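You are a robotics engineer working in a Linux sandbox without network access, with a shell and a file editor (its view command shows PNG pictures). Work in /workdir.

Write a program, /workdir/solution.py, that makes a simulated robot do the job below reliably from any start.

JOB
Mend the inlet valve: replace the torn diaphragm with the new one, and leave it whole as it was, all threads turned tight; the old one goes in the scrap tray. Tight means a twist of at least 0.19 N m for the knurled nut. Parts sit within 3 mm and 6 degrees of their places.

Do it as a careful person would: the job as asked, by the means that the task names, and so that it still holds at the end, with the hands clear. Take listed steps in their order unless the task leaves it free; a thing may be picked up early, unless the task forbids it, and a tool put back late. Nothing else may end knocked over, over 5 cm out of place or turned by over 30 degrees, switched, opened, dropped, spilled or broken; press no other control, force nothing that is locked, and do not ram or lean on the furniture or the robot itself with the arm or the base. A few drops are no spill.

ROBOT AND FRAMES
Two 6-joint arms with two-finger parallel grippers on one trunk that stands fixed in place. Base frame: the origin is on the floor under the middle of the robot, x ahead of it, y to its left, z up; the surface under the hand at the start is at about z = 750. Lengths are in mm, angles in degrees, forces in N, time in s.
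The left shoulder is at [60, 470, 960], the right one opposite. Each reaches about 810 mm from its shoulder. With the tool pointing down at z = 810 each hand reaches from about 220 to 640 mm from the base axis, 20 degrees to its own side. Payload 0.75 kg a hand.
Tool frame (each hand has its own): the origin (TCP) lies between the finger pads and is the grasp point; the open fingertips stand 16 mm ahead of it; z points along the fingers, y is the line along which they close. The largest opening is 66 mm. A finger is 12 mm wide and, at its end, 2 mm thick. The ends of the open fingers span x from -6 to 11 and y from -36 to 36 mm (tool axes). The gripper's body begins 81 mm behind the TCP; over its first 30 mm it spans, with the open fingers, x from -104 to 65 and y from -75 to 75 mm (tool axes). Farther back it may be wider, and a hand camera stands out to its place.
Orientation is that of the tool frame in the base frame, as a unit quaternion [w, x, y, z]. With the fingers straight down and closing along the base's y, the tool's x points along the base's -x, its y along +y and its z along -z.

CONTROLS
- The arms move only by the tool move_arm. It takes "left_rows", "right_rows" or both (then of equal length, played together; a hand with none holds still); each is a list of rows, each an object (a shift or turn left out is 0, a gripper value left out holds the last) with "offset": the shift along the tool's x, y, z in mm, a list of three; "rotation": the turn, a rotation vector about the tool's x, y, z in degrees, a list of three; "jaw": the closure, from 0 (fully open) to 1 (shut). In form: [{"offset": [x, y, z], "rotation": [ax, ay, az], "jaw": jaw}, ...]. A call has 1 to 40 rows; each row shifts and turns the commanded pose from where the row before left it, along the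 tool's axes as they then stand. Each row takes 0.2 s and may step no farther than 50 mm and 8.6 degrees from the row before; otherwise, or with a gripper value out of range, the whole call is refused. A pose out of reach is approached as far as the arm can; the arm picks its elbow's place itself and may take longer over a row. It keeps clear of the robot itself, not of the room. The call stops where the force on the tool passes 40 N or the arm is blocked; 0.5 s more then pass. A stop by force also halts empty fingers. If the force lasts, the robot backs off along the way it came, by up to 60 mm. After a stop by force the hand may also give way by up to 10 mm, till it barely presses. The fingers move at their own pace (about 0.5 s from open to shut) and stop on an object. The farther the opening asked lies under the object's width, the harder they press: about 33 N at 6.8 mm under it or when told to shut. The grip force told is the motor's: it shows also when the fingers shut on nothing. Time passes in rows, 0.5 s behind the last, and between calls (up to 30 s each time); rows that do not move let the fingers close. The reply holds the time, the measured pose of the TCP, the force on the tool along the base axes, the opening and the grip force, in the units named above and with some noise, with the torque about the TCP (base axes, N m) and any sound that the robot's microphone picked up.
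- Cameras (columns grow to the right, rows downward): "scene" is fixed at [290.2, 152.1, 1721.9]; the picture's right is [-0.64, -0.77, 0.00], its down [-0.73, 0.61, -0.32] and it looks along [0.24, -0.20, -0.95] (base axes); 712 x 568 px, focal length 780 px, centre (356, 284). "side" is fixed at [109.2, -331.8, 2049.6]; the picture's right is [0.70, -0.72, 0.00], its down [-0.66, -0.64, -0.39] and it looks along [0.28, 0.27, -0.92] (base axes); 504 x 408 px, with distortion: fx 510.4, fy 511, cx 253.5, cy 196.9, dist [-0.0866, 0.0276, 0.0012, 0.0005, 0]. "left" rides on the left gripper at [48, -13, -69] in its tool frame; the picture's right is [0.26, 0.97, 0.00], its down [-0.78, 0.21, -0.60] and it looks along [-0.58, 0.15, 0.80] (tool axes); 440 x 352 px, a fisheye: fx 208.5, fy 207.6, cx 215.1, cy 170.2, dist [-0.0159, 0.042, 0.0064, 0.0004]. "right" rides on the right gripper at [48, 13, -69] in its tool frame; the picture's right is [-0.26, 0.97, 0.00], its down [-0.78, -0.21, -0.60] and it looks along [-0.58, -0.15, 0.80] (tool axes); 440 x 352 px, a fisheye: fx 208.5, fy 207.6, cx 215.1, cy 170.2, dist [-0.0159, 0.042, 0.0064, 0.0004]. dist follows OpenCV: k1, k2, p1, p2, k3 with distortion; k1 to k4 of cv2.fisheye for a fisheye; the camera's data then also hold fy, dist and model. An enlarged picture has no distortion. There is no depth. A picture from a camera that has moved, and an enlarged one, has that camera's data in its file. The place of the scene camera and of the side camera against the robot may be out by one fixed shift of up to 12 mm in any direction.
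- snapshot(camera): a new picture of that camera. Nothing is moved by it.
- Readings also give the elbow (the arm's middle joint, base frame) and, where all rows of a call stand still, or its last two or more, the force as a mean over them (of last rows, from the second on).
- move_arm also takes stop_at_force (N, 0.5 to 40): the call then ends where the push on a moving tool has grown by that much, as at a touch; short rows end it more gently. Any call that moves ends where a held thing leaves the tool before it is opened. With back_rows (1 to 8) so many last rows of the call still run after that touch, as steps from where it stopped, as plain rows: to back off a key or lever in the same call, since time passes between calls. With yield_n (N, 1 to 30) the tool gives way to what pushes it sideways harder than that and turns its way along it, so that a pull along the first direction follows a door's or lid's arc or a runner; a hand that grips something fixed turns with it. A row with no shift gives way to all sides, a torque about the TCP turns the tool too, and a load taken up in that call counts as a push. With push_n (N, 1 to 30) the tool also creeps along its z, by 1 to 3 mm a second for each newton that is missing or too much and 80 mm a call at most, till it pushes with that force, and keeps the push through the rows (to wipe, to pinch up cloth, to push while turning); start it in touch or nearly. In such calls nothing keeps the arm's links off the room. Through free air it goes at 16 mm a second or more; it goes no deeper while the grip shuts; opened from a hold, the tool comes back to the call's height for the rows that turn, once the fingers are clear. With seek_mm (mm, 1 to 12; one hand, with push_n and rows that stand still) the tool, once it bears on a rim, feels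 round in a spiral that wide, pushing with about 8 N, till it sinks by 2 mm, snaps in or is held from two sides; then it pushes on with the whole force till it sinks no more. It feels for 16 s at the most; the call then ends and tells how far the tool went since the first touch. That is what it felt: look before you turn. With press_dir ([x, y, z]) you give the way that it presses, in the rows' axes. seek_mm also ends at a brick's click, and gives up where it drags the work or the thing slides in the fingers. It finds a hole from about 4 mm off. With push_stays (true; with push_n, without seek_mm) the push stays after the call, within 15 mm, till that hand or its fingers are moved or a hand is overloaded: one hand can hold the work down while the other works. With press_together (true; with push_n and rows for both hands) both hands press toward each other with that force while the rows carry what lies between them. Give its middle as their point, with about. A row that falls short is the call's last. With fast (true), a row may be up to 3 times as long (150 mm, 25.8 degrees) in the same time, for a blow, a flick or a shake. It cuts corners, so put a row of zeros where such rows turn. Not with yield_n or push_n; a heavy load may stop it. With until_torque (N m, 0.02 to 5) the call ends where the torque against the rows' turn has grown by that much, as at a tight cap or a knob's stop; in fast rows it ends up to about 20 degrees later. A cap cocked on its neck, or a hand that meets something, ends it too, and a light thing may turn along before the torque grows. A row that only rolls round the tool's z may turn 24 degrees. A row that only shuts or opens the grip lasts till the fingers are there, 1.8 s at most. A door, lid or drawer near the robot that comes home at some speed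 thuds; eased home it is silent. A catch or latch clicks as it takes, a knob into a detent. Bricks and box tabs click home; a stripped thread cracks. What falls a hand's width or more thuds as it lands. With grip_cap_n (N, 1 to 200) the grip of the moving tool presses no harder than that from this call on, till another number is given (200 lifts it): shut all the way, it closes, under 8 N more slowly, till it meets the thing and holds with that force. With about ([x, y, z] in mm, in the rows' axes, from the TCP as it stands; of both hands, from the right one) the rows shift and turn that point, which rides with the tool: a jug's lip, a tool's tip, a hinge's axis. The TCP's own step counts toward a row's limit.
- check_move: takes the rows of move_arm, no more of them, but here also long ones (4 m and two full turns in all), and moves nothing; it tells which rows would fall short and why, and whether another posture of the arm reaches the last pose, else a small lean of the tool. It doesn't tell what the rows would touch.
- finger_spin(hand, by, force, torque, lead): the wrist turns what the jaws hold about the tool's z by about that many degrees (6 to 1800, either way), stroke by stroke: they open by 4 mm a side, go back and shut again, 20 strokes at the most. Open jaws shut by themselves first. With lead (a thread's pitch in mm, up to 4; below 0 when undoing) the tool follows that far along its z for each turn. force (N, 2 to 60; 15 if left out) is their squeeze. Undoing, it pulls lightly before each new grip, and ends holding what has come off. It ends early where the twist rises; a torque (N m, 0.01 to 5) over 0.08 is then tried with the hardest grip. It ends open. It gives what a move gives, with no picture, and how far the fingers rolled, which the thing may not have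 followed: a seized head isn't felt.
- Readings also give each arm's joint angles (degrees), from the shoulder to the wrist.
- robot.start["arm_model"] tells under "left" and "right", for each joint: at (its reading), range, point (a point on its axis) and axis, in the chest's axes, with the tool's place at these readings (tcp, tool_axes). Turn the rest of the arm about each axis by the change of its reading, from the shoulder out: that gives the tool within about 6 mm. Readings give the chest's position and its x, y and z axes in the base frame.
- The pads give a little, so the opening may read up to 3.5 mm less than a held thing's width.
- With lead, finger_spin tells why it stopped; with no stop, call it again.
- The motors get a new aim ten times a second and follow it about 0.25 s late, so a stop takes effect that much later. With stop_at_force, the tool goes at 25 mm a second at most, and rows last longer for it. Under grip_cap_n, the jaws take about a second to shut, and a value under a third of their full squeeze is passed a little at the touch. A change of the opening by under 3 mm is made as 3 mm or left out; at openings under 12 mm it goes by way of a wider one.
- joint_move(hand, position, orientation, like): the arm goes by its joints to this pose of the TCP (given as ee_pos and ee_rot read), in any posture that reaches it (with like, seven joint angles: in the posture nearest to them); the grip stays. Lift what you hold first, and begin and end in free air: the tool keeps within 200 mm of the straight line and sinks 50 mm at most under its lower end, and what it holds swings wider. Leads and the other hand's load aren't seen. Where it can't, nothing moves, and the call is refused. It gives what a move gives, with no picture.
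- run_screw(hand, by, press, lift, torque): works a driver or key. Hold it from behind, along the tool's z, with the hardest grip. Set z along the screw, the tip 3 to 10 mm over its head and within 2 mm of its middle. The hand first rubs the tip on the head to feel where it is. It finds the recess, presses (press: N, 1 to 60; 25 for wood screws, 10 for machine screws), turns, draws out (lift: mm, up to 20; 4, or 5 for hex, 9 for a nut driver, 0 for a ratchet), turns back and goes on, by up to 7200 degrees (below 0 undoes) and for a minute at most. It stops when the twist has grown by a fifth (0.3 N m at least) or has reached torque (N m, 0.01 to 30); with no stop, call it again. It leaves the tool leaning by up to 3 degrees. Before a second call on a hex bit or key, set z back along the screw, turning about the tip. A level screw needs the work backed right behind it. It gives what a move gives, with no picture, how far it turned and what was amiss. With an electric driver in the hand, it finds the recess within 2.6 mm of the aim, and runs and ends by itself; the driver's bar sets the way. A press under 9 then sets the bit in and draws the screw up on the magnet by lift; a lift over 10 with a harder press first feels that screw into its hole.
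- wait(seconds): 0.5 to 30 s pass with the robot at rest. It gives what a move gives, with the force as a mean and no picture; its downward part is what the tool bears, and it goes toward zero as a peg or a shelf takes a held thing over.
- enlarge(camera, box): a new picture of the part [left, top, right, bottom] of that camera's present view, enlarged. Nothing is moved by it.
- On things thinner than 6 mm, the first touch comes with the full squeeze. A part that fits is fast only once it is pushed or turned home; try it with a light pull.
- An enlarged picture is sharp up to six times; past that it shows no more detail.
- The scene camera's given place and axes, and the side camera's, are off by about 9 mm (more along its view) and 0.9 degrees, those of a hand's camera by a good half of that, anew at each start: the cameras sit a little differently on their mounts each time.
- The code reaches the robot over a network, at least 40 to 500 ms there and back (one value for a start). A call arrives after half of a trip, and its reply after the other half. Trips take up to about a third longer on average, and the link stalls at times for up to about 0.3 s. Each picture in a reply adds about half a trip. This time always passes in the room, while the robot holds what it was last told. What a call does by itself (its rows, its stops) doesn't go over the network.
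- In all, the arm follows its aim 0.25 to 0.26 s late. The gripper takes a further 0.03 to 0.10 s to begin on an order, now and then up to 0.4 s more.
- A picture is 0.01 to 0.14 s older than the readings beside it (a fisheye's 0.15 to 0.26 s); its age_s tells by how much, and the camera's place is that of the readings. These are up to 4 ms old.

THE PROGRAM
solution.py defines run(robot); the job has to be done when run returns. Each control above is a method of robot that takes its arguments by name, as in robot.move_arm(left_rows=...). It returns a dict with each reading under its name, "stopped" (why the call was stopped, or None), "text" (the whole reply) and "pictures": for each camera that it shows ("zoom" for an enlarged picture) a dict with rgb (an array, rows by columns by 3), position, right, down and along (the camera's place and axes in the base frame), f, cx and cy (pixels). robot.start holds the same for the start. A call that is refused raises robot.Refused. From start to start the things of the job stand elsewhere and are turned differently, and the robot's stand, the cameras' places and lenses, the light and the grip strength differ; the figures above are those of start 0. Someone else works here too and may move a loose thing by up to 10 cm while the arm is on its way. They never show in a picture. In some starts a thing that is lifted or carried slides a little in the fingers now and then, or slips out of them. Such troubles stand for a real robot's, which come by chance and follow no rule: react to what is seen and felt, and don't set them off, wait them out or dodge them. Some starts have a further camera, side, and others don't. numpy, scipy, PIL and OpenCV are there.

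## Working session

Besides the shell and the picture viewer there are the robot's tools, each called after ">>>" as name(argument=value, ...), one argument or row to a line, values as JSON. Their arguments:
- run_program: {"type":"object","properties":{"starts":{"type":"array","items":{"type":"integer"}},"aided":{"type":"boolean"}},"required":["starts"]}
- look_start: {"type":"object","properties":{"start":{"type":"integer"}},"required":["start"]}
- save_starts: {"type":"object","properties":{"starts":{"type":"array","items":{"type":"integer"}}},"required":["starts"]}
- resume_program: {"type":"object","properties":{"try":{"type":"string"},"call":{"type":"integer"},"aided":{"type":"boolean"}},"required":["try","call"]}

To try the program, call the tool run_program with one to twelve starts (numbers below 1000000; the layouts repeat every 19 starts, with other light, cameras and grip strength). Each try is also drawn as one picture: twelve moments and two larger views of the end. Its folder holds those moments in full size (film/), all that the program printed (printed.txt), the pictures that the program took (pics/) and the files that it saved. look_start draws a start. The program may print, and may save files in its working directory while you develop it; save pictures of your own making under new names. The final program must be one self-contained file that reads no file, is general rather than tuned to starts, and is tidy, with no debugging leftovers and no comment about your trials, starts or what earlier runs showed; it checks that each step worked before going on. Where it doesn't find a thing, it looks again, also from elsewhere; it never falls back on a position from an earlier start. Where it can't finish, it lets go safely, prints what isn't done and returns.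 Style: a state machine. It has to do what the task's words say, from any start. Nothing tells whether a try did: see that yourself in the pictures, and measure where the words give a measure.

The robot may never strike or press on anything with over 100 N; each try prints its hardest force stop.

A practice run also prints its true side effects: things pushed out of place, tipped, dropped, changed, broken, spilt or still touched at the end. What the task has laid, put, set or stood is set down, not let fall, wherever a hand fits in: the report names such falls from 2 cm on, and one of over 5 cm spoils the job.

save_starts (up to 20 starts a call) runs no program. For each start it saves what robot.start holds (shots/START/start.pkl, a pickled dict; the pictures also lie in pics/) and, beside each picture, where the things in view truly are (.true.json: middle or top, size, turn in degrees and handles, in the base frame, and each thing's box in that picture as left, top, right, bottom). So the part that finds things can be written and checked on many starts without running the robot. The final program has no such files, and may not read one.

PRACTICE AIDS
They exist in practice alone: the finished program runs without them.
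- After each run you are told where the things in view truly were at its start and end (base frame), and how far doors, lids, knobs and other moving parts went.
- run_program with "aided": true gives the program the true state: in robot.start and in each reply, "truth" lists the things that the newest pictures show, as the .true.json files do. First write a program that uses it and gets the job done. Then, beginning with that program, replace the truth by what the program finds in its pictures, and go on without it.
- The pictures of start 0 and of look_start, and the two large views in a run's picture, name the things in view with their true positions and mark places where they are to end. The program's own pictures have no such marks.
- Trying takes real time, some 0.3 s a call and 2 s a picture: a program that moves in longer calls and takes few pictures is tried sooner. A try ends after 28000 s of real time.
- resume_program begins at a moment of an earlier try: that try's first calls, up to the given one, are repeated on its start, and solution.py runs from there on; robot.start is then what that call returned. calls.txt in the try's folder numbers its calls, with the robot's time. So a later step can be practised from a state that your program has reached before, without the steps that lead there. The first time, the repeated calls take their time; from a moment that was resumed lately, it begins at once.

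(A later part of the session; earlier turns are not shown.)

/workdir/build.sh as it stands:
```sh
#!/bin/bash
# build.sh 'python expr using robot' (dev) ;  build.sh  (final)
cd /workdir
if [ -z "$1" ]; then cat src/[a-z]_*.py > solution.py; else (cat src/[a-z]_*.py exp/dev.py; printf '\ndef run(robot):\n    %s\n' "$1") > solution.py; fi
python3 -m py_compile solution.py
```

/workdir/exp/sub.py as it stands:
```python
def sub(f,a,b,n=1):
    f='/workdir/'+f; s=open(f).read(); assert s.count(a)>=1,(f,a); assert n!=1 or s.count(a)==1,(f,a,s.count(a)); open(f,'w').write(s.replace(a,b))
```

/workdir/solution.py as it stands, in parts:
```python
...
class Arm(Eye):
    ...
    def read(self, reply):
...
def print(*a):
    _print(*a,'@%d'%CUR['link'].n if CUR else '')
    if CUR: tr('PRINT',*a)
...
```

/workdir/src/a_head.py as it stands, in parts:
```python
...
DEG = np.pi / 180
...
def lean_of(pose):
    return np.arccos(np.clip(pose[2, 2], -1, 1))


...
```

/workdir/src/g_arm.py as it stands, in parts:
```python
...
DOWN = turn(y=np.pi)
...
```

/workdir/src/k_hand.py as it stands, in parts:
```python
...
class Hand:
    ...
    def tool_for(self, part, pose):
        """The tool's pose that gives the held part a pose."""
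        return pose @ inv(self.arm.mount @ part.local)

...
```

```bash
cd /workdir && cat src/k_hand.py
```

```text
# ---------------------------------------------------------------- handling the parts

CLEAR = 146.0   # height over the board at which a fingertip or a carried part passes over the valve
# The hand's outline in the tool's frame: x from and to, half the width, and the z that it comes down to.
HAND_BOXES = [(-104, 65, 75, -81), (25, 75, 36, -52)]
# Where the tries at a seat are aimed, along the tool's x and y.
AIMS = [(0, 0), (0, 0), (0.9, 0), (-0.9, 0), (0, 0.9), (0, -0.9), (1.7, 0), (-1.7, 0), (0, 0), (0, 0)]
# Viewpoints: the tool's lean, the way that it leans and its roll (degrees), and the camera's distance.
SURVEY_VIEWS = [(0, 0, -45, 230), (25, 0, 0, 220), (18, 70, 60, 220), (18, -70, -70, 220),
                (0, 0, 140, 200), (0, 0, -140, 200), (10, 0, 90, 200)]
SEARCH_ROLLS = (0, 100, -100)
FRESH_ROLLS = (0, 0, 35, -35)   # a part that is lost again is looked at from other sides
ANY_TURN = np.arange(0, 360, 30) * DEG
PINCH = 12.0   # how far ahead of the TCP the fingertips hold a part
MOST_LEAN = 39 * DEG   # beyond this the hand's body comes down as far as the fingertips
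STROKE = 160 * DEG   # the wrist rolls a nut from this far on one side to as far on the other
SIDE_PUSH = 6.0   # the most, in N, that the soft waist is asked for; more would wind it up like a spring
SNUG, TIGHT = 0.11, 0.28   # readings of the twist in N m; the wrist's own friction is in them


def body_gap(points):
    """How near some points, given in the tool's frame, come to the hand's body."""
    x, y, z = points.T
    return min(np.linalg.norm(np.maximum([low - x, x - high, np.abs(y) - half, z - depth], 0), axis=0).min()
               for low, high, half, depth in HAND_BOXES)


class Hand:
    """What one arm does with the valve and its parts."""

    def __init__(self, arm, bench):
        self.arm, self.bench, self.survey = arm, bench, bench.survey
        self.gripped = None      # the load's pose in the camera's frame as it was gripped
        self.gripped_at = None   # the tool's height at that moment

    # ---- getting about

    def cruising_height(self):
        part = self.bench.held_by(self.arm)
        level = TABLE_TOP + BOARD_THICKNESS if self.survey.valve is None else self.bench.level
        return level + CLEAR + max(16.4, part.grasp if part else 0)

    def go(self, pose, jaw=None):
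        """Rise clear of everything, and go to a pose in free air."""
        self.arm.rise(self.cruising_height(), 20.0)
        self.arm.travel(self.arm.eased(pose), jaw)

    def go_over(self, pose, jaw=None):
        self.go(shift(z=max(self.cruising_height() - pose[2, 3], 0)) @ pose, jaw)

    def park(self):
        place = np.array([330, 430 * self.arm.sign, 1000])
        if np.linalg.norm(self.arm.tool[:3, 3] - place) > 60:
            self.go(shift(*place) @ DOWN)

    def face(self, target, lean, way, roll, distance):
        """Bring the camera to look at a point, leaning farther out where the reach calls for it."""
        arm = self.arm
        outward = np.arctan2(*(target - arm.chain.shoulder)[1::-1])
        for more in range(0, 65, 5):
            x, y = (lean * DEG * f(outward + way * DEG) + more * DEG * f(outward) for f in (np.cos, np.sin))
            rot = (turn(y, -x) @ turn(z=outward + roll * DEG) @ DOWN)[:3, :3]
            sight, offset = rot @ [-0.34, 0, 0.94], rot @ arm.mount[:3, 3]
            back = max(distance, (self.cruising_height() + 3 - target[2] + offset[2]) / max(-sight[2], 0.3))
            pose = rigid(rot, target - back * sight - offset)
            if arm.reaches(pose, 33):
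                return self.go_over(pose, None if self.bench.held_by(arm) else FULL_OPENING)
        raise Trouble(f'the {arm.name} arm gets no view of a place')

    def clearance(self, tool, valve=None):
        """How far the hand's body stays from the studs."""
        return body_gap(apply(inv(tool) @ shift(z=8), studs_of(self.survey.valve if valve is None else valve)))

    def crowding(self, tool, opening):
        """How awkwardly near the open hand comes to anything; infinite where it would touch."""
        ends = [finger.corners.reshape(2, 4, 3) for finger in finger_solids(opening)]
        rings = np.vstack([np.linspace(tip, tip + 1.3 * (root - tip), 14) for tip, root in ends])
        fingers = np.vstack([rings, (rings + np.roll(rings, 1, axis=1)) / 2]).reshape(-1, 3)
        body = [(x, y, depth) for low, high, half, depth in HAND_BOXES for x in (low, high) for y in (-half, 0, half)]
        margins = np.r_[np.zeros(len(fingers)), np.full(len(body), 7)]
        gap = np.inf
        for solids, pose in self.bench.standing():
            points = apply(inv(pose) @ tool, np.vstack([fingers, body]))
            gap = min(gap, body_gap(apply(inv(tool) @ pose, corners_of(solids))) - 7,
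                      *((solid.gaps(points) - margins).min() for solid in solids))
        return np.inf if gap < 0 else 0.7 * max(4 - gap, 0)

    def effort(self, tool):
        """How awkward a pose of the tool is."""
        if not self.arm.reaches(tool, 18):
            return np.inf
        angles = self.arm.angles_for(tool)
        stretch = max(35 * DEG - angles[2], 0)
        return abs(angles[5]) + 0.3 * max(20 - self.clearance(tool), 0) + 10 * stretch + 5 * lean_of(tool @ DOWN)

    def handiest(self, choices, cost):
        costs = [cost(choice) for choice in choices]
        if np.isinf(min(costs)):
            raise Trouble(f'the {self.arm.name} arm does not reach far enough')
        return choices[int(np.argmin(costs))]

    # ---- looking

    def find_valve(self, swing=45):
        """Search for the valve round where it was thought to be, from one side after another."""
        for roll in SEARCH_ROLLS:
            self.face(apply(self.survey.valve, [0, 0, 50]), 0, 0, roll, 320)
            fit = self.bench.search_valve(self.arm, self.survey.valve, 150, swing)
            if fit:
                self.survey.saw_valve(self.arm, fit)
            if fit or (self.bench.board is not None and self.bench.see_valve(self.arm)):
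                return
            swing = max(swing, 85)
        raise Trouble('the valve is not to be found')

    def calibrate(self):
        """Learn the arm's errors by looking at the valve from all round, and at the fingers."""
        seen = 0
        for view in SURVEY_VIEWS:
            self.face(apply(self.survey.valve, [0, 0, 60]), *view)
            if self.bench.see_valve(self.arm):
                seen += 1
            else:
                self.find_valve()
        if seen < 4:
            raise Trouble(f'the {self.arm.name} camera does not see the valve well')
        for opening in (24, 46):
            self.arm.open_to(opening)
            self.bench.see_fingers(self.arm)

    def scan(self, place):
        """Pictures of a place and what is round it, from several sides."""
        snapshots = []
        for roll in SEARCH_ROLLS:
            self.face(np.r_[place[:2], self.bench.level], 0, 0, roll, 320)
            snapshots.append(self.arm.snapshot())
        return snapshots

    def examine(self, part, place):
        """Look closely, from several sides, whether a lost part lies at a place and how. Gives the best guess, or None."""
        arm, bench = self.arm, self.bench
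        guesses, sights = [], []
        for roll in SEARCH_ROLLS:
            self.face(place, 0, 0, roll + FRESH_ROLLS[part.losses % len(FRESH_ROLLS)], 200)
            guesses = guesses or bench.guesses(arm.snapshot(), part, place)
            if guesses:
                alive = [guess for guess in guesses if guess.sightings or guess.merit >= 0]
                arm.zoom(np.vstack([apply(guess.pose, corners_of(guess.pile[0])) for guess in alive]), 10)
                sights.append((arm.view, arm.camera, bench.scenery(arm)))
            for guess in guesses:
                guess.test(*sights[-1])
            guesses = guesses if any(guess.sightings for guess in guesses) else []
        guesses = [guess for guess in guesses if guess.sightings]
        leaders = {lean_of(guess.pose) < 45 * DEG: guess for guess in sorted(guesses, key=lambda guess: guess.merit)}
        guesses += [guess.refined(sights) for guess in leaders.values()]
        guesses = [guess for guess in guesses if guess.trust > 0.53 and guess.merit > 62 and bench.has_room(part, guess.pose)]
        return max(guesses, key=lambda guess: guess.merit, default=None)

    def look(self, part, reach, lean, least=0.42):
        """Fit a part that is not in a hand; reach (mm) and lean (degrees) tell how unsure its pose is."""
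        pose = self.bench.pose(part)
        doubt = spread(reach, reach, 1.5, lean, lean, 1.7 * reach if part.yaws or lean_of(pose) > 20 * DEG else 0.1)
        return self.bench.see_part(self.arm, part, part.own_doubt(pose, doubt), least)

    def look_at(self, thing, reach):
        """Bring the pose of the valve, or of a pile of parts that lies about, up to date."""
        while isinstance(thing, Part) and thing.host is not None:
            thing = thing.host
        if thing is self.survey:
            if not self.bench.see_valve(self.arm):
                raise Trouble('the valve is not where it was')
        elif not (self.look(thing, reach, reach / 2, 0.6) or self.look(thing, 8.0, 3.0)):
            raise Trouble(f'the {thing.name} is not where it was', thing)

    def look_at_load(self, part):
        """Find how a part lies in the fingers. It is taken to lie as it was gripped unless it has clearly slid."""
        def fit_within(play, along):
            pose = self.bench.pose(part)
            pivot = adjoint(inv(pose) @ self.arm.tool @ shift(x=2, z=PINCH))
            doubt = pivot @ spread(0.8 * play, 0.5, along, 0.7, 1.5 * play, 1.5 if part.yaws else 0.1) @ pivot.T
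            return self.bench.fit(self.arm, part, pose, doubt, new_view=play == 1), doubt

        part.local = self.gripped
        near, doubt = fit_within(1, 0.5)
        slid = to_vector(inv(self.gripped) @ near.pose)
        stays = near.share > 0.4 and near.count > 25 and slid @ np.linalg.solve(doubt, slid) < 12
        clearly = max(near.share + 0.25, 0.7)
        for along, least in ((4.5, clearly), (2.0, clearly if stays else 0.4)):
            far = fit_within(4, along)[0] if least < 1 else near
            if far.share > least and far.count > 25:
                self.gripped = part.local = far.pose
                return
        part.local = near.pose if stays else self.gripped

    def holds(self, part):
        return abs(self.arm.opening - part.width) < (3.6 if part.squeeze < 20 else 2.6)

    def check_load(self, part):
        if not self.holds(part):
            raise Trouble(f'the {part.name} has slipped out of the fingers', part)
        self.look_at_load(part)

    def spring_shows(self):
        """Whether the latest view shows the spring on top of the plunger: copper is much redder than steel."""
        view, pose = self.arm.view, inv(self.arm.camera) @ self.bench.pose(self.bench.plunger)
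        facing = pose @ turn(z=np.arctan2(*inv(pose)[1::-1, 3]))
        patch = np.array([[5, y, z] for y in (-1.5, 0, 1.5) for z in np.arange(-4, 4, 0.5)])
        steel, copper = (np.median(log_colour(view.colours(view.project(apply(facing @ shift(z=height), patch))[None]))[..., 1])
                         for height in (20, 33))
        return copper - steel > 0.3

    def sees_spring(self):
        """Look from one side after another whether the spring stands on the plunger."""
        plunger = self.bench.plunger
        for roll in (0, 50, -50):
            self.face(self.bench.pose(plunger)[:3, 3], 0, 0, roll, 170)
            self.look_at(plunger, 1.0)
            self.arm.zoom(apply(self.bench.pose(plunger), corners_of(self.bench.model(plunger)[0])))
            if self.spring_shows():
                return True
        return False

    def check_plunger(self):
        """A plunger that slips may leave its spring between the fingertips."""
        arm, bench = self.arm, self.bench
        if bench.spring.host is not bench.plunger or self.spring_shows():
            return
        bench.plunger.host, bench.plunger.local = bench.plunger.origin
        fit = max((bench.fit(arm, bench.spring, arm.tool @ shift(1.5, 0, depth) @ DOWN, spread(1, 0.7, 2, 2, 3, 0.1))
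                   for depth in range(5, 28, 3)), key=lambda fit: fit.share * fit.count)
        if fit.share > 0.4:
            bench.spring.host, bench.spring.local = arm, fit.pose
            self.gripped, bench.spring.origin = fit.pose, (bench.plunger, bench.spring.seat)
            raise Trouble('the spring came up without the plunger')
        bench.plunger.host, bench.plunger.local = arm, self.gripped

    # ---- moving parts

    def turns(self, part, host, tool):
        """The turns about a round part's axis that may be given to the tool. In the valve it keeps in line with the studs."""
        if self.bench.bearer(host) is not self.survey or part in self.bench.nuts:
            return ANY_TURN
        return yaw_of(self.survey.valve) - yaw_of(tool @ DOWN) + (np.array([0, 180]) - 15 * self.arm.sign) * DEG

    def grasp_on(self, part, yaw=0.0, lean=0.0):
        """The tool's pose in the part's frame. The pads' middle lies a little towards the camera."""
        aside = 0 if part in self.bench.nuts and not lean else 1.5 + 1.5 * abs(np.sin(lean))
        return upright(0, 0, part.grasp - PINCH, yaw) @ turn(y=-lean) @ DOWN @ shift(-aside, 0, -PINCH)

    def grasps(self, part):
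        """The grips that take a part straight from its top."""
        tool = self.bench.pose(part) @ self.grasp_on(part)
        return [self.grasp_on(part, yaw) for yaw in (np.radians(part.yaws) if part.yaws else self.turns(part, part.host, tool))]

    def hindrance(self, part, grasp):
        """The crowding at a grip on a part that lies about. A part that was seen near the floor is taken to lie on it."""
        if part.host is not None:
            return 0
        hover = lowest(part.solids, part.local) - floor_at(self.bench, part.local[:3, 3])
        return self.crowding(shift(z=-hover if hover < 5 else 0) @ part.local @ grasp, part.opening)

    def best_pinch(self, part):
        """The cost of the best grip on a part, however it lies, and that grip. It has to lean towards a toppled part's top."""
        pose, choices, best = self.bench.pose(part), [], (np.inf, None)
        floor, level = lowest(part.solids, pose), np.arctan2(pose[2, 1], pose[2, 0])
        holds = [(0, level + yaw * DEG) for yaw in range(0, 360, 15)]
        if part is self.bench.yoke:
            holds = itertools.product((0, -20, 20, -35, 35), np.radians(part.yaws))
        fingers = finger_solids(part.width)
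        for (along, yaw), lean in itertools.product(holds, np.arange(-165, 166, 3) * DEG):
            tool = pose @ shift(along) @ self.grasp_on(part, yaw, lean)
            if lean_of(tool @ DOWN) < MOST_LEAN + 2 * DEG:
                tool = shift(z=max(floor + 1.8 - lowest(fingers, tool), 0)) @ tool
                choices.append(((along / 25) ** 2 + abs(lean) + 20 * max(abs(lean) - MOST_LEAN, 0), tool))
< truncated lines 277-305 >
...2, 3.0), (24, 1.5)):
            arm.step_to(arm.eased(bench.pose(part) @ grasp @ shift(z=-back)))
            self.look_at(part, reach)
        if np.linalg.norm(arm.settle(bench.pose(part) @ grasp, 0.9, 1.5)) > 3.5:
            raise Trouble(f'the hand does not get down to the {part.name}', part)
        arm.open_to(0, grip_cap_n=part.squeeze if part.squeeze > 20 or bench.plunger.host is part else 5)
        if not self.holds(part):
            raise Trouble(f'the grip on the {part.name} is {arm.opening} mm wide', part)
        self.take(part)
        arm.rise(arm.tool[2, 3] + 8, 2.0)
        self.lift(part)

    def take(self, part):
        """Note that a gripped part goes with the hand from now on."""
        arm, bench = self.arm, self.bench
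        in_tool = inv(arm.tool) @ bench.pose(part)
        in_tool[1, 3] = 0
        part.origin, self.gripped_at = (part.host, part.local), arm.tool[2, 3]
        bench.hand_over(part, arm, arm.tool @ in_tool)
        self.gripped = part.local
        self.survey.jolt(0.7, 0.5)

    def lift(self, part):
        """Lift a gripped part out of its guides, and check that it has come along."""
        if self.holds(part):
            self.arm.rise(self.gripped_at + 14 + (0 if part.origin[0] is None else part.entry), 6.0)
        self.check_load(part)

    def let_go(self, part, host):
        """Open the fingers round a part that is borne, and draw them off it."""
        arm = self.arm
        arm.relax()
        self.bench.hand_over(part, host)
        arm.open_to(part.opening)
        arm.rise(arm.tool[2, 3] + 26, 6.0)

    def set_down(self, part, spot, host=None):
        """Set the held part on a spot, which is given in the frame of host, as upright as the hand's lean allows."""
        arm, bench = self.arm, self.bench

        def tilt():
            back = self.tool_for(part, np.eye(4)) @ DOWN
            return unit(np.cross(back[:3, 2], [0, 0, 1])) * max(lean_of(back) - MOST_LEAN, 0)

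        def tool(yaw):
            return self.tool_for(part, levelled(bench.frame(host) @ spot) @ turn(z=yaw) @ resting(part.solids, tilt()))

        def cost(yaw):
            return self.effort(tool(yaw)) + min(self.crowding(shift(z=6) @ tool(yaw), part.opening), 10)

        yaw = self.handiest(ANY_TURN, cost)
        self.go_over(tool(yaw))
        if host is not None:
            self.look_at(host, 4.0)
        arm.step_to(arm.eased(shift(z=30) @ tool(yaw)))
        self.check_load(part)
        arm.settle(shift(z=10) @ tool(yaw), 2.0, 2.5, 3)
        for depth in (2, 4.5, 8, 12):
            if arm.sink(shift(z=-depth) @ tool(yaw)) > 2.3 or arm.force[2] > 10:
                break
        self.let_go(part, host)
        if lean_of(bench.pose(part)) > 8 * DEG or not (self.look(part, 2.0, 1.0) or self.look(part, 6.0, 4.0)):
            bench.lose(part)
            guess = self.examine(part, apply(part.local, part.middle))
            if not guess:
                raise Trouble(f'the {part.name} is not where it was set down')
            bench.accept(guess)

    def insert(self, part, host, push):
        """Lower the held part into its seat on host, and keep hold. push is the overtravel in mm."""
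        arm, bench = self.arm, self.bench
        seat, entry = part.seat, part.entry

        def tool(height, yaw=0.0):
            return self.tool_for(part, bench.frame(host) @ shift(z=height) @ seat @ turn(z=yaw))

        if part in bench.nuts:
            seat, entry = seat @ shift(z=THREAD), entry - THREAD
            seat = seat @ turn(z=yaw_of(arm.rolled(tool(0), -STROKE * arm.chain.roll_way)) - yaw_of(tool(0)))
        elif not part.yaws:
            seat = seat @ turn(z=self.handiest(self.turns(part, host, tool(0)), lambda yaw: self.effort(tool(0, yaw))))
        self.go_over(tool(entry + 30))
        arm.step_to(arm.eased(tool(entry + 30)))
        self.look_at(host, 3.0)
        for aside in AIMS:
            arm.settle(tool(entry + 12), 2.0, 3.0, 3)
            self.look_at(host, 1.5)
            self.check_load(part)
            arm.poise(tool(entry - 1) @ shift(*aside), 4.0, 0.4)
            arm.dip(tool(entry - 4.5)[2, 3])
            left = arm.sink(tool(-push)) - push
            self.survey.jolt(0.5, 0.4)
            allowed = 0.7 if host is bench.new else 1.8   # the diaphragm gives way under a plunger that stands on its rim
            if left < allowed and apart(arm.tool[:3, 3], tool(0)[:3, 3]) < 3.0:
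                if part.yaws:
                    arm.settle(tool(0.8), 0.6, 1.4, 3)
                return
            arm.rise(tool(entry + 10)[2, 3], 5.0)
        raise Trouble(f'the {part.name} does not go into its seat')

    def sits(self, part):
        """Look whether a part sits in its seat, with the spring on top if it bears that."""
        bench = self.bench
        self.look_at(part.host, 1.0)
        return (bench.see_part(self.arm, part, spread(1.5, 1.5, 2.0, 2, 2, 2.5 if part.yaws else 0.1)) and part.judge_seat()
                and (bench.spring not in bench.model(part)[1][1:] or self.spring_shows()))

    def fit_in(self, part, host, push=3.5):
        """Bring a part to its seat on host, leave it there and check it."""
        if part.sits_on(host):
            return
        self.pick(part)
        self.insert(part, host, push)
        self.let_go(part, host)
        part.seated = False
        part.local = placed = part.seat @ turn(z=yaw_of(part.local))
        if not self.sits(part):
            part.local = placed
            self.face(self.bench.pose(part)[:3, 3], 0, 0, 60, 170)
            if not self.sits(part):
                raise Trouble(f'the {part.name} does not sit right', part)

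    # ---- the nuts

    def counted_height(self, nut):
        return (inv(nut.seat) @ nut.local)[2, 3]

    def nut_height(self, nut):
        """How high over its seat the latest view of the valve shows a nut; None where it does not show."""
        fit = self.bench.fit(self.arm, nut, self.bench.pose(nut), spread(0.3, 0.3, 2.5, 0.1, 0.1, 0.1), new_view=False)
        return (inv(self.survey.valve @ nut.seat) @ self.arm.camera @ fit.pose)[2, 3] if fit.share > 0.45 else None

    def grip_nut(self, nut, roll, aside=0.0):
        """Close the fingers on a nut on its stud, with the wrist at a roll. Gives the height at which it was seen."""
        arm, bench = self.arm, self.bench

        def tool():
            return arm.rolled(bench.pose(nut) @ self.grasp_on(nut), roll) @ shift(x=-aside)

        gap = pose_gap(tool(), arm.tool)
        if arm.aim_known and np.hypot(*gap[:2]) < 5 and 0 < gap[2] < 18:
            arm.roll_to(roll)
        else:
            self.go_over(tool(), nut.opening)
        self.look_at(self.survey, 1.0)
        height = self.nut_height(nut)
        if arm.tool[2, 3] > tool()[2, 3] + 20:
            arm.settle(shift(z=17) @ tool(), 2.0, 4.0, 2)
        if np.linalg.norm(arm.settle(tool(), 0.8, 1.5)) > 3.5:
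            raise Trouble('the hand does not get down to a nut')
        arm.open_to(0, grip_cap_n=200)
        if not self.holds(nut):
            raise Trouble(f'the grip on a nut is {arm.opening} mm wide')
        return height

    def release_nut(self, nut, height):
        """Take the strain off the arm, open the fingers and raise them well off the yoke; the nut now stands at height."""
        arm = self.arm
        arm.relax()
        arm.open_to(nut.opening)
        arm.rise(arm.tool[2, 3] + 6, 6.0)
        nut.host, nut.local, nut.seated = self.survey, nut.seat @ shift(z=np.clip(height, 0, THREAD)), True
        self.survey.jolt()

    def comes_free(self):
        """Try the gripped nut with a light pull."""
        for height in (8, 12):
            self.arm.rise(self.gripped_at + height, 2.0)
            if self.arm.tool[2, 3] > self.gripped_at + 4:
                return True
        return False

    def unscrew(self, nut):
        """Turn a nut off its stud in even strokes, so that it comes free in the last one, and lift it."""
        arm, way = self.arm, self.arm.chain.roll_way
        for _ in range(18):
            seen = self.grip_nut(nut, STROKE * way)
            height = min(self.counted_height(nut), THREAD)
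            if seen is not None and seen < height - 2.0:
                height = max(seen, 0.0)
            left = (THREAD + 0.7 - height) * 2 * np.pi
            angle, level = left / np.ceil(left / (2 * STROKE)), arm.tool[2, 3]
            if not arm.roll_to((STROKE - angle) * way):
                height += angle / (2 * np.pi)
            if height > THREAD or arm.tool[2, 3] > level + 4:
                nut.local = nut.seat @ shift(z=THREAD)
                self.take(nut)
                if self.comes_free():
                    return self.lift(nut)
                height = min(height, THREAD - 0.1)
            self.release_nut(nut, height)
        raise Trouble('a nut does not come off')

    def run_down(self, nut, goal):
        """Turn a nut down in long strokes till it stands at a height. The turns are counted, and checked by eye."""
        arm, way = self.arm, self.arm.chain.roll_way
        for _ in range(14):
            height = self.counted_height(nut)
            if height < goal + 0.05:
                return
            seen = self.grip_nut(nut, -STROKE * way)
            if seen is not None and seen > height + 2.0:
                height = min(seen, THREAD)
            if height > THREAD - 1:
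                arm.step_to(shift(z=-2) @ arm.tool, free=False)
            angle = min((height - goal) * 2 * np.pi, 2 * STROKE)
            if not arm.roll_to((angle - STROKE) * way):
                height -= angle / (2 * np.pi)
            self.release_nut(nut, height)
        raise Trouble('a nut does not follow the fingers')

    def start_nut(self, nut):
        """Set a nut on its stud and give it its first turn."""
        self.pick(nut)
        self.insert(nut, self.survey, 3)
        self.arm.roll_to(STROKE * self.arm.chain.roll_way)
        self.release_nut(nut, THREAD - STROKE / np.pi)

    def twist(self, nut, wanted):
        """Turn a nut down step by step till the wrist feels a twist. Gives the twist that it felt."""
        arm, way = self.arm, self.arm.chain.roll_way
        step, span, aside = (7, 98, 1.5) if wanted > SNUG else (29, 319, 0.0)
        for _ in range(5):
            self.grip_nut(nut, -span / 2 * DEG * way, aside)
            felt = [0.0]
            for _ in range(span // step):
                if arm.roll_to(arm.aim[5] + step * DEG * way, 15) or not self.holds(nut):
                    break
                felt.append(arm.moment[2])
                if np.mean(felt[-2:]) > wanted or felt[-1] > wanted + 0.06 or min(felt[-6:]) > 0.8 * TIGHT:
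                    self.release_nut(nut, 0)
                    return felt[-1]
            self.release_nut(nut, 0)
        raise Trouble('a nut does not get tight')

    # ---- the valve

    def coil_turn(self):
        """Look how far the coil, which is free to turn on its tube, stands out of line."""
        coil = self.bench.coil
        for roll in (0, 50, -50):
            self.face((self.bench.pose(coil) @ PLUG)[:3, 3], 0, 0, roll, 170)
            coil.seated = False
            seen = self.bench.see_valve(self.arm) and self.bench.see_part(self.arm, coil, spread(0.7, 0.7, 0.7, 0.3, 0.3, 6))
            coil.local, coil.seated = coil.seat @ turn(z=yaw_of(coil.local)), True
            if seen:
                return abs(yaw_of(coil.local))
        raise Trouble('the coil does not show well')

    def straighten_coil(self):
        """Pinch the coil's plug where it is to be, which turns the coil there."""
        arm = self.arm
        grasps = [self.bench.coil.seat @ PLUG @ upright(0, -1, 38, yaw * DEG) @ DOWN for yaw in (90, -90)]
        grasp = self.handiest(grasps, lambda grasp: self.effort(self.survey.valve @ grasp))
        self.go_over(self.survey.valve @ grasp, 40)
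        arm.settle(shift(z=26) @ self.survey.valve @ grasp, 2.0, 4.0, 3)
        self.look_at(self.survey, 1.0)
        if np.linalg.norm(arm.settle(self.survey.valve @ grasp, 0.5, 1.5)) > 3:
            raise Trouble('the hand does not get down to the plug')
        arm.open_to(0, grip_cap_n=8)
        arm.open_to(40, grip_cap_n=200)
        arm.rise(arm.tool[2, 3] + 30, 6.0)

    def drag(self, target):
        """Slide the valve, held low by its nearer end, towards a pose. The arm is stiff only towards its shoulder and away."""
        arm, survey = self.arm, self.survey

        def grasp_at(end, lean, side):
            return upright(40 * end, 0, 34, np.pi * (end > 0)) @ turn(x=side * DEG) @ shift(z=9) @ turn(y=-lean * DEG) @ DOWN

        def cost(choice):
            tools = [pose @ grasp_at(*choice) for pose in (survey.valve, target)]
            stretch = sum(max(35 - arm.angles_for(tool)[2] / DEG, 0) if arm.reaches(tool, 18) else np.inf for tool in tools)
            return abs(choice[1] - 15) + 6 * abs(choice[2]) + 5 * stretch + apart(tools[0][:3, 3], arm.chain.shoulder)

        grasp = grasp_at(*self.handiest(list(itertools.product((1, -1), (0, 8, 15, 22, 30, 38), (0, -3, 3, -6, 6))), cost))
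        self.go_over(survey.valve @ grasp @ shift(z=-100), FULL_OPENING)
        for back in (95, 60, 26):
            arm.settle(arm.eased(survey.valve @ grasp @ shift(z=-back)), 1.5, 3.0, 3)
            self.look_at(survey, 1.0)
        if np.linalg.norm(arm.settle(survey.valve @ grasp, 1.5, 2.5, 4)) > 5:
            raise Trouble('the hand does not get down to the valve')
        arm.open_to(0, grip_cap_n=200)
        grip = inv(survey.valve) @ arm.tool
        first = None
        pull, lift, stuck = 12.0, 2.0, 0
        for _ in range(70):
            gap = pose_gap(arm.tool @ inv(grip), target)
            outward = unit((arm.tool[:3, 3] - arm.chain.shoulder)[:2])
            along, across = gap[:2] @ outward, gap[:2] - (gap[:2] @ outward) * outward
            first = first or np.sign(along)
            if abs(arm.opening - 55) > 4 or first * along < 3 or stuck > 4:
                break
            force = pull * first * outward + unit(across) * min(pull * np.linalg.norm(across) / abs(along), SIDE_PUSH)
            before = arm.tool[:2, 3]
            if arm.shove(np.r_[force, lift], arm.tool[:3, :3] @ inv(grip)[:3, 3], np.clip(gap[5], -3 * DEG, 3 * DEG)):
                break
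            went = first * (arm.tool[:2, 3] - before) @ outward
            stuck = stuck + 1 if pull == 30 and went < 0.5 else 0
            pull = float(np.clip(pull + 0.6 * (4 - went), 4, 30))
            lift = float(np.clip(lift + 0.4 * (arm.force[2] + 2), -6, 10))
        arm.relax()
        survey.slide_valve(arm.tool @ inv(grip), 3.0, 3.0)
        arm.open_to(FULL_OPENING)
        arm.step_to(arm.tool @ shift(z=-30), 8.0)
        arm.step_to(arm.eased(arm.tool @ shift(z=-65)))
        if not self.bench.see_valve(arm):
            self.find_valve()
```

```bash
cd /workdir && cat src/l_job.py
```

```text
# ---------------------------------------------------------------- the job

OVERVIEWS = [(450, 260), (330, 330), (330, 110)]   # where each hand, on its own side, looks down on the table
TRIES = 7   # how often a state is taken up again
# Where the job can still go on after a state is given up.
CARRY_ON = {'line_up_coil': 'tighten', 'tighten': 'scrap_old', 'scrap_old': 'put_back', 'put_back': 'inspect'}


class Job:
    """The state machine. Each state is a method that gives the next one's name, and can be taken up again."""

    def __init__(self, robot):
        arms = [Arm(robot, side) for side in ('right', 'left')]
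        self.setbacks = (Trouble, robot.Refused, ValueError, cv2.error)
        self.cameras = [Eye(robot, name) for name in ('scene', 'side') if name in robot.start['pictures']]
        self.survey = Survey(arms)
        self.bench = Bench(self.survey)
        self.hands = [Hand(arm, self.bench) for arm in arms]
        self.worker, self.helper = self.hands
        self.active = self.worker
        self.ground = None
        self.home, self.station = None, None   # where the valve stood, and where it is worked on
        self.fitted, self.twists = [], {}
        self.state, self.interrupted, self.failures = 'find_valve', None, {}

    def use(self, hand):
        """Give one hand the room over the table."""
        for other in self.hands:
            if other is not hand:
                other.park()
        self.active = hand
        return hand

    def choose_worker(self):
        self.worker, self.helper = sorted(self.hands, key=lambda hand: farther_stud(self.survey.valve, hand.arm))

    def nearest(self, place):
        return self.use(min(self.hands, key=lambda hand: apart(hand.arm.chain.shoulder, place) - 60 * (hand is self.active)))

    # ---- states

    def find_valve(self):
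        for hand in self.hands:
            hand.park()
        around = shift(480, 0, TABLE_TOP + BOARD_THICKNESS)
        for eye in self.cameras + self.hands:
            if isinstance(eye, Hand):
                self.use(eye).go(upright(360, 150 * eye.arm.sign, 1050) @ DOWN)
                eye = eye.arm
            fit = self.bench.search_valve(eye, around, 330, 180)
            if fit:
                pose = eye.camera @ fit.pose
                self.survey.place_valve(upright(*pose[:2, 3], around[2, 3], yaw_of(pose)), spread(60, 60, 2, 0.1, 0.1, 10))
                self.choose_worker()
                return 'look_round'
        raise Trouble('the valve is not to be found')

    def look_round(self):
        for hand in (self.worker, self.helper):
            self.use(hand).find_valve(180)
            hand.calibrate()
        return 'plan'

    def plan(self):
        bench = self.bench
        snapshots = self.overview()
        self.choose_worker()
        bench.board = find_board(snapshots, self.survey.valve)
        self.ground = Ground(bench, snapshots)
        for part in (bench.tray, bench.new):
            if part.lost and not self.locate(part, self.leads(part, snapshots, bench.board[:3, 3], 420, 4)):
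                raise Trouble(f'the {part.name} is not to be found')
        self.home = self.survey.valve
        self.station = self.ground.slide_for(self.worker.arm)
        return 'bring_near'

    def bring_near(self):
        self.bring(self.bench.new, self.worker, self.station)
        self.reach_valve()
        bench = self.bench
        for part in [bench.old, bench.yoke, bench.bonnet, bench.coil] + bench.nuts:
            self.spot_for(part, part is bench.old and self.worker.arm.name == 'right')
        return 'take_off_nuts'

    def take_off_nuts(self):
        for nut in self.bench.nuts:
            if nut.host is self.survey:
                self.reach_valve()
                self.use(self.worker).unscrew(nut)
            self.lay_aside(nut)
        return 'strip'

    def strip(self):
        for part in (self.bench.yoke, self.bench.coil, self.bench.bonnet):
            self.lay_aside(part)
        return 'check_spring'

    def check_spring(self):
        """The spring can come up caught in the bonnet's tube. It then drops out under the bonnet, or else goes back with it."""
        bench, spring, bonnet = self.bench, self.bench.spring, self.bench.bonnet
        if spring.host is bench.plunger and not self.use(self.worker).sees_spring():
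            spring.host, spring.local = bonnet, np.eye(4)
        if spring.host is bonnet and self.failures.get(self.state, 0) < 3:
            bench.lose(spring)
            self.ground.spots[spring] = spring.local
            self.use(self.worker).pick(bonnet)
            self.worker.set_down(bonnet, self.spot_for(bonnet))
            raise Trouble('the spring is not on the plunger')
        return 'move_plunger'

    def move_plunger(self):
        hand, plunger, spring, new = self.worker, self.bench.plunger, self.bench.spring, self.bench.new
        if spring.host is hand.arm:
            hand.fit_in(spring, plunger, 0)
        if plunger.host is hand.arm and new.host is None and not hand.has_at_hand(new):
            hand.set_down(plunger, self.spot_for(plunger))
        if plunger.host is not hand.arm and not plunger.sits_on(new):
            self.use(hand).face(self.bench.pose(new)[:3, 3], 0, 0, 0, 170)
            hand.look_at(new, 4.0)
            for part in (new, plunger):
                self.bring(part, hand)
            self.reach_valve()
            self.use(hand).pick(plunger)
            hand.check_plunger()
        self.use(hand).fit_in(plunger, new, 5)
        if spring.host is not self.bench.bonnet:
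            self.bring(spring, hand)
            self.use(hand).fit_in(spring, plunger, 0)
        return 'take_out_old'

    def take_out_old(self):
        bench = self.bench
        if self.tray_spot(self.worker) is None:
            self.lay_aside(bench.old, shared=True)
        else:
            self.scrap(self.worker)
        return 'build_up'

    def build_up(self):
        bench = self.bench
        if not bench.plunger.sits_on(bench.new) or not (bench.spring.sits_on(bench.plunger) or bench.spring.host is bench.bonnet):
            return 'move_plunger'
        for part in bench.stack:
            if part not in self.fitted:
                self.bring(part, self.worker)
                self.reach_valve()
                self.use(self.worker).fit_in(part, part.holders[0], 5 if part is bench.new else 3.5)
                self.fitted.append(part)
        return 'run_nuts_down'

    def run_nuts_down(self):
        for nut, height in zip(self.bench.nuts, (0.2, 0.7)):
            if nut.host is not self.survey:
                self.bring(nut, self.worker)
                self.reach_valve()
                self.use(self.worker).start_nut(nut)
            self.reach_valve()
            self.worker.run_down(nut, height)
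        return 'line_up_coil'

    def line_up_coil(self):
        self.reach_valve()
        for allowed in (2.5, 3, 3.5, 4):
            if self.use(self.worker).coil_turn() < allowed * DEG:
                return 'tighten'
            self.worker.straighten_coil()
        raise Trouble('the coil does not come into line')

    def tighten(self):
        """The yoke is a see-saw, so the nuts are tightened in turn."""
        first, second = self.bench.nuts
        self.reach_valve()
        self.worker.twist(second, SNUG)
        for nut in (first, second, first):
            self.twists[nut] = self.worker.twist(nut, TIGHT)
        return 'scrap_old'

    def scrap_old(self):
        if self.bench.old.host is not self.bench.tray:
            hand = next((hand for hand in (self.helper, self.worker) if self.tray_spot(hand) is not None), None)
            if hand is None:
                raise Trouble('no hand reaches the scrap tray', self.bench.tray)
            self.scrap(hand)
        return 'put_back'

    def put_back(self):
        shoulder = self.worker.arm.chain.shoulder
        if abs(apart(self.survey.valve[:3, 3], shoulder) - apart(self.home[:3, 3], shoulder)) > 25:
            self.use(self.worker).drag(self.home)
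        return 'inspect'

    def inspect(self):
        hand = self.use(self.worker)
        for roll in (0, 60, -60):
            hand.face(apply(self.survey.valve, [0, 0, 80]), 0, 0, roll, 200)
            hand.look_at(self.survey, 1.0)
            if all((hand.nut_height(nut) or 0) < 3.5 for nut in self.bench.nuts):
                return 'done'
        raise Trouble('a nut stands high over its seat')

    # ---- steps that several states share

    def spot_for(self, part, shared=False):
        arms = [self.worker.arm] + ([self.helper.arm] if shared else [])
        return self.ground.reserve(part, arms, [self.station, self.survey.valve])

    def lay_aside(self, part, shared=False):
        if part.host is None:
            self.bring(part, self.worker)
        else:
            self.reach_valve()
            self.use(self.worker).pick(part)
            self.worker.set_down(part, self.spot_for(part, shared))

    def bring(self, part, hand, valve=None):
        """See to it that a part that lies about stands upright and at hand; the other arm passes it on if need be."""
        if part.host is not None or hand.has_at_hand(part, valve):
            return
        for _ in range(4):
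            pinches = {other: other.best_pinch(part) for other in self.hands}
            mover = min(self.hands, key=lambda other: pinches[other][0] + 1.5 * (other is not hand))
            if pinches[mover][1] is None:
                raise Trouble(f'no hand gets at the {part.name}', part)
            spot = self.ground.reserve(part, {hand.arm, mover.arm}, [self.station, self.survey.valve])
            self.use(mover).pick(part, pinches[mover][1])
            mover.set_down(part, spot)
            if lean_of(part.local) < 20 * DEG:
                return
        raise Trouble(f'the {part.name} does not come upright')

    def reach_valve(self):
        """Slide the valve to where the working arm gets straight down on both nuts, unless it is there."""
        hand = self.worker
        for _ in range(3):
            self.station = self.ground.slide_for(hand.arm)
            if apart(self.station[:3, 3], self.survey.valve[:3, 3]) < 8:
                return
            part = self.bench.held_by(hand.arm)
            if part:
                hand.set_down(part, self.spot_for(part))
            self.use(hand).drag(self.station)

    def tray_spot(self, hand):
        """A place in the tray, in its frame, that a hand gets straight down on; None where there is none."""
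        bench = self.bench
        choices = [(min(hand.effort(levelled(bench.tray.local @ spot) @ hand.grasp_on(bench.old, yaw)) for yaw in ANY_TURN)
                    + abs(spot[0, 3]) / 30, spot) for spot in (shift(x, 0, 4) for x in (0, -20, 20))]
        cost, spot = min(choices, key=lambda choice: choice[0])
        return spot if np.isfinite(cost) else None

    def scrap(self, hand):
        old, tray = self.bench.old, self.bench.tray
        if old.host is not tray:
            self.bring(old, hand)
            self.use(hand).pick(old)
            hand.set_down(old, self.tray_spot(hand), tray)

    def overview(self):
        """Pictures of the whole table, taken by both hands."""
        snapshots = []
        for hand in sorted(self.hands, key=lambda hand: hand is not self.active):
            for x, y in OVERVIEWS:
                self.use(hand).go(upright(x, y * hand.arm.sign, self.bench.level + 290) @ DOWN)
                snapshots.append(hand.arm.snapshot())
        return snapshots

    def leads(self, part, snapshots, around, reach, count):
        """The places where some pictures show something like a lost part, the likeliest first."""
        places = []
        for rests, most in ((part.rests[:1], count // 2), (part.rests, count)):
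            suspects = [suspect for snapshot in snapshots for rest in rests
                        for suspect in self.bench.suspects(snapshot, part, rest, around, reach)]
            for _, place in sorted(suspects, key=lambda suspect: -suspect[0]):
                if len(places) < most and self.ground.is_open(place) and all(apart(place, other) > 30 for other in places):
                    places.append(place)
                    yield place

    def locate(self, part, places):
        """Examine places till a lost part shows beyond doubt, or else take the best guess. Tells whether there was one."""
        guesses = []
        for place in places:
            guess = self.nearest(place).examine(part, place)
            if guess:
                guesses.append(guess)
                if guess.trust > 0.7 and guess.merit > np.clip(5 * part.size, 70, 130):
                    break
        if guesses:
            self.bench.accept(max(guesses, key=lambda guess: guess.merit))
        return bool(guesses)

    # ---- when something goes wrong

    def withdraw(self, hand):
        """Take a hand off whatever it touches, unless it still holds its load."""
        arm, part = hand.arm, self.bench.held_by(hand.arm)
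        if part and hand.holds(part):
            return
        if part:
            self.bench.lose(part)
        arm.relax()
        arm.open_to(min(max(arm.opening + 12, 38), FULL_OPENING) if arm.opening > 20 else 26)
        arm.rise(arm.tool[2, 3] + 25, 6.0)

    def trail(self, part):
        """Where to seek a lost part: at its seat if it was there, then round its last place, then all over the table."""
        bench = self.bench
        place = np.r_[part.local[:2, 3], bench.support(part.local[:3, 3])]
        if bench.seats_near(part, place):
            yield place
        near = self.nearest(place).scan(place)
        yield from self.ground.strays(near, part)[:3]
        yield from self.leads(part, near, place, 220, 3)
        wide = self.overview()
        yield from self.ground.strays(near + wide, part)[:4]
        yield from self.leads(part, wide, bench.board[:3, 3], 420, 4)

    def recover(self):
        """The state after any trouble: get the hand clear and its view free, and find the valve and what is lost again."""
        bench, hand = self.bench, self.active
        self.withdraw(hand)
        if self.home is None:
            return self.interrupted
        load = bench.held_by(hand.arm)
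        if load and not (load in (bench.plunger, bench.spring) and hand is self.worker and lean_of(hand.tool_for(load, DOWN)) < 6 * DEG):
            hand.set_down(load, self.spot_for(load, hand is self.helper))
        before = self.survey.valve
        hand.find_valve()
        if apart(before[:3, 3], self.survey.valve[:3, 3]) > 15:
            self.home = self.survey.valve @ inv(before) @ self.home
        for part in reversed(bench.parts):
            if part.lost and not self.locate(part, self.trail(part)):
                print(f'The {part.name} shows nowhere; it will be felt for where it came from.')
                (part.host, part.local), part.lost = part.origin, False
        return self.interrupted

    def step(self):
        try:
            self.state = getattr(self, self.state)()
        except self.setbacks as trouble:
            print(f'{self.state}: {trouble}')
            if getattr(trouble, 'part', None):
                self.bench.lose(trouble.part)
            if self.state != 'recover':
                self.interrupted, self.state = self.state, 'recover'
            self.failures[self.interrupted] = self.failures.get(self.interrupted, 0) + 1
            if self.failures[self.interrupted] > TRIES:
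                self.leave()
                self.state = CARRY_ON.get(self.interrupted, 'done')

    def report(self):
        bench = self.bench
        lacks = [f'the {part.name} is not fitted' for part in bench.stack if part not in self.fitted]
        if len(self.twists) < len(bench.nuts):
            lacks.append('the nuts are not tightened')
        if bench.old.host is not bench.tray:
            lacks.append('the torn diaphragm is not in the scrap tray')
        lacks += [f'{state} was given up' for state, count in self.failures.items() if count > TRIES]
        if lacks:
            print('Not done: ' + '; '.join(lacks) + '.')
        else:
            twists = ' and '.join(f'{twist:.2f}' for twist in self.twists.values())
            print(f'The valve is mended, its nuts took {twists} N m, and the torn diaphragm lies in the scrap tray.')

    def leave(self):
        """Set down what is still held, and take both hands clear."""
        for hand in sorted(self.hands, key=lambda hand: hand is not self.active):
            try:
                part = self.bench.held_by(hand.arm)
                if part and hand.holds(part):
                    hand.set_down(part, self.ground.reserve(part, [hand.arm], [self.survey.valve]))
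                elif hand.arm.tool[2, 3] < hand.cruising_height() - 20:
                    self.withdraw(hand)
                hand.park()
            except self.setbacks as trouble:
                print(f'Not done: the {hand.arm.name} hand is not clear: {trouble}')


def run(robot):
    job = Job(robot)
    while job.state != 'done':
        job.step()
    job.leave()
    job.report()
```

```bash
cd /workdir && ./build.sh "drive(load(robot,'/workdir/runs/062_start157/s0613_recover.pkl'),'run_nuts_down')" && tail -5 solution.py && grep -n "def load" -A32 exp/dev.py
```

```text
        dump()
    return job

def run(robot):
    drive(load(robot,'/workdir/runs/062_start157/s0613_recover.pkl'),'run_nuts_down')
96:def load(robot,path):
97-    reg(); job=pickle.load(open(path,'rb')); link=CUR['link']=job.worker.arm.robot; link.__init__(robot,link.n); job.setbacks=(Trouble,robot.Refused)
98-    fresh=Bench(job.survey); b=job.bench
99-    if not hasattr(b,'ring'):
100-        b.ring=copy.copy(fresh.ring); b.ring.host=b.bonnet; b.stack=[b.new,b.bonnet,b.ring,b.coil,b.yoke]; b.parts=[b.ring,b.spring,b.plunger,b.old,b.new]+b.upper+[b.tray]
101-    for p,q in zip(job.bench.parts,fresh.parts):
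102-        p.__dict__.setdefault('lost',False); p.__dict__.setdefault('origin',None)
103-        p.__dict__.update({k:v for k,v in q.__dict__.items() if k not in('host','local','lost','origin','seated','losses')}); p.__dict__.setdefault('losses',0)
104-        p.holders=[job.bench.parts[fresh.parts.index(h)] if h in fresh.parts else h for h in q.holders]
105-    return job
106-def drive(job,until='done'):
107-    try:
108-        while job.state not in('done',until):
109-            tr('=== STATE',job.state,'t %.0f'%CUR['link'].t); save(job,'s%04d_%s'%(CUR['link'].n,job.state)); job.step(); dump()
110-        save(job,'s%04d_%s'%(CUR['link'].n,job.state))
111-        if job.state=='done': job.leave(); job.report()
112-    except Exception as e:
113-        tb=traceback.extract_tb(e.__traceback__); print('CRASH',repr(e)[:200],' < '.join('%s:%d'%(f.name,f.lineno) for f in tb[::-1]))
114-    dump()
115-def spill(job,plan):
116-    """plan: list of (name, tilt deg about tool y, (dx,dy,dz)); lets the part fall on its first carry"""
117-    go=Hand.go
118-    def g(s,pose,jaw=None):
119-        part=s.bench.held_by(s.arm); arm=s.arm
120-        if part and plan and plan[0][0] in part.name and job.state!='recover' and lean_of(s.tool_for(part,DOWN))<10*DEG and not CUR.get('bringing'):
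121-            _,tilt,d=plan.pop(0); arm.rise(s.cruising_height(),20.0)
122-            goal=shift(*d)@arm.tool
123-            ok=[goal@turn(z=z*DEG)@turn(y=tilt*DEG) for z in(0,30,-30,60,-60,90,-90,130,-130,180)]
124-            ok=[t for t in ok if arm.reaches(t,25) and np.all(np.abs(arm.angles_for(t)[3:5])<np.radians([120,115]))]
125-            arm.travel(ok[0] if ok else arm.eased(goal)); tr('SPILL',part.name,tilt,d,_pose(s.bench.pose(part)))
126-            arm.open_to(min(arm.opening+14,66)); arm.play([arm.aim]*3); arm.travel(arm.eased(goal)); arm.open_to(0); raise Trouble('spilt '+part.name)
127-        go(s,pose,jaw)
128-    Hand.go=g
```

>>> resume_program(
  try="062_start157",
  call=613,
)

```text
start 157: the program ran to its end; ended at 1021 s after 56 calls; force stops 0; side effects: none; picture: runs/063_start157/film.png
truly, at the start (base frame, mm): inlet valve body middle [448.0, -82.0, 816.0], turned -87.0 degrees; new diaphragm middle [418.0, -215.0, 770.0], turned -129.0 degrees; valve bonnet middle [448.0, -82.0, 832.0], turned -87.0 degrees; spacer ring middle [448.0, -82.0, 819.0], turned -87.0 degrees; solenoid coil middle [437.0, -83.0, 839.0], turned -87.0 degrees; yoke plate middle [448.0, -82.0, 857.0], turned -87.0 degrees; coil plug middle [413.0, -84.0, 842.0], turned -87.0 degrees; knurled nut middle [446.0, -45.0, 869.0], turned -87.0 degrees; knurled nut middle [450.0, -120.0, 869.0], turned -87.0 degrees; inlet scrap top [435.0, 162.0, 763.0], turned -97.0 degrees; scrap tray middle [435.0, 162.0, 770.0], turned -97.0 degrees; inlet valve parts board middle [470.0, -58.0, 754.0], turned -97.0 degrees; inlet valve leaflet middle [754.0, -98.0, 883.0], turned -93.0 degrees
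truly, at the end (base frame, mm): inlet valve body middle [438.0, -85.0, 816.0], turned -85.0 degrees; new diaphragm middle [438.0, -86.0, 800.0], turned -22.0 degrees; valve bonnet middle [438.0, -86.0, 832.0], turned -85.0 degrees; spacer ring middle [437.0, -86.0, 819.0], turned -85.0 degrees; solenoid coil middle [426.0, -86.0, 839.0], turned -86.0 degrees; yoke plate middle [438.0, -86.0, 858.0], turned -85.0 degrees; coil plug middle [403.0, -88.0, 842.0], turned -86.0 degrees; knurled nut middle [378.0, -285.0, 766.0], turned 3.0 degrees; knurled nut middle [290.0, -205.0, 757.0], turned 41.0 degrees; torn diaphragm middle [298.0, -2.0, 761.0], turned -121.0 degrees; inlet scrap top [435.0, 162.0, 763.0], turned -97.0 degrees; inlet valve parts board middle [469.0, -58.0, 754.0], turned -97.0 degrees; scrap tray middle [435.0, 162.0, 770.0], turned -97.0 degrees; inlet valve leaflet middle [754.0, -98.0, 883.0], turned -93.0 degrees; green shorts middle [702.0, 478.0, 781.0], its own corners (two of the hem, then the upper outer ends) [[743.0, 525.0, 751.0], [636.0, 505.0, 751.0], [624.0, 494.0, 784.0], [699.0, 584.0, 752.0]], the middle of its top edge [622.0, 444.0, 807.0], 22% lying open
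```

```bash
cd /workdir && cat runs/063_start157/printed.txt; ./build.sh && awk 'length>130{print FILENAME": "FNR": "length}' solution.py; python3 -m pyflakes solution.py 2>&1 | head; wc -l solution.py; python3 - <<'E'
import ast,re,collections
s=open('solution.py').read()
t=ast.parse(s)
names=[]
for n in ast.walk(t):
    if isinstance(n,(ast.FunctionDef,ast.ClassDef)): names.append(n.name)
for n in t.body:
    if isinstance(n,ast.Assign):
        for x in ast.walk(n.targets[0]):
            if isinstance(x,ast.Name): names.append(x.id)
for n in set(names):
    if len(re.findall(r'\b'+n+r'\b',s))<2: print('unused',n)
E
./build.sh "drive(begin(robot))"; df -h /workdir | tail -1
```

```text
solution.py: 2438: 137
python3.13: No module named pyflakes
2497 solution.py
unused run
/dev/vda        252G  5.4G   76G   7% /
```

```bash
cd /workdir && python3 - <<'E'
exec(open('exp/sub.py').read())
sub('src/l_job.py',"""        if load and not (load in (bench.plunger, bench.spring) and hand is self.worker and lean_of(hand.tool_for(load, DOWN)) < 6 * DEG):
""","""        slim = load in (bench.plunger, bench.spring) and hand is self.worker   # these stay in the hand if they are upright
        if load and not (slim and lean_of(hand.tool_for(load, DOWN)) < 6 * DEG):
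""")
E
./build.sh "drive(begin(robot))" && python3 -W ignore exp/mock.py 7 2>&1 | tail -3
```

```text
The valve is mended, its nuts took 0.35 and 0.35 N m, and the torn diaphragm lies in the scrap tray. @784
mock 7 t 1147 calls 784
```

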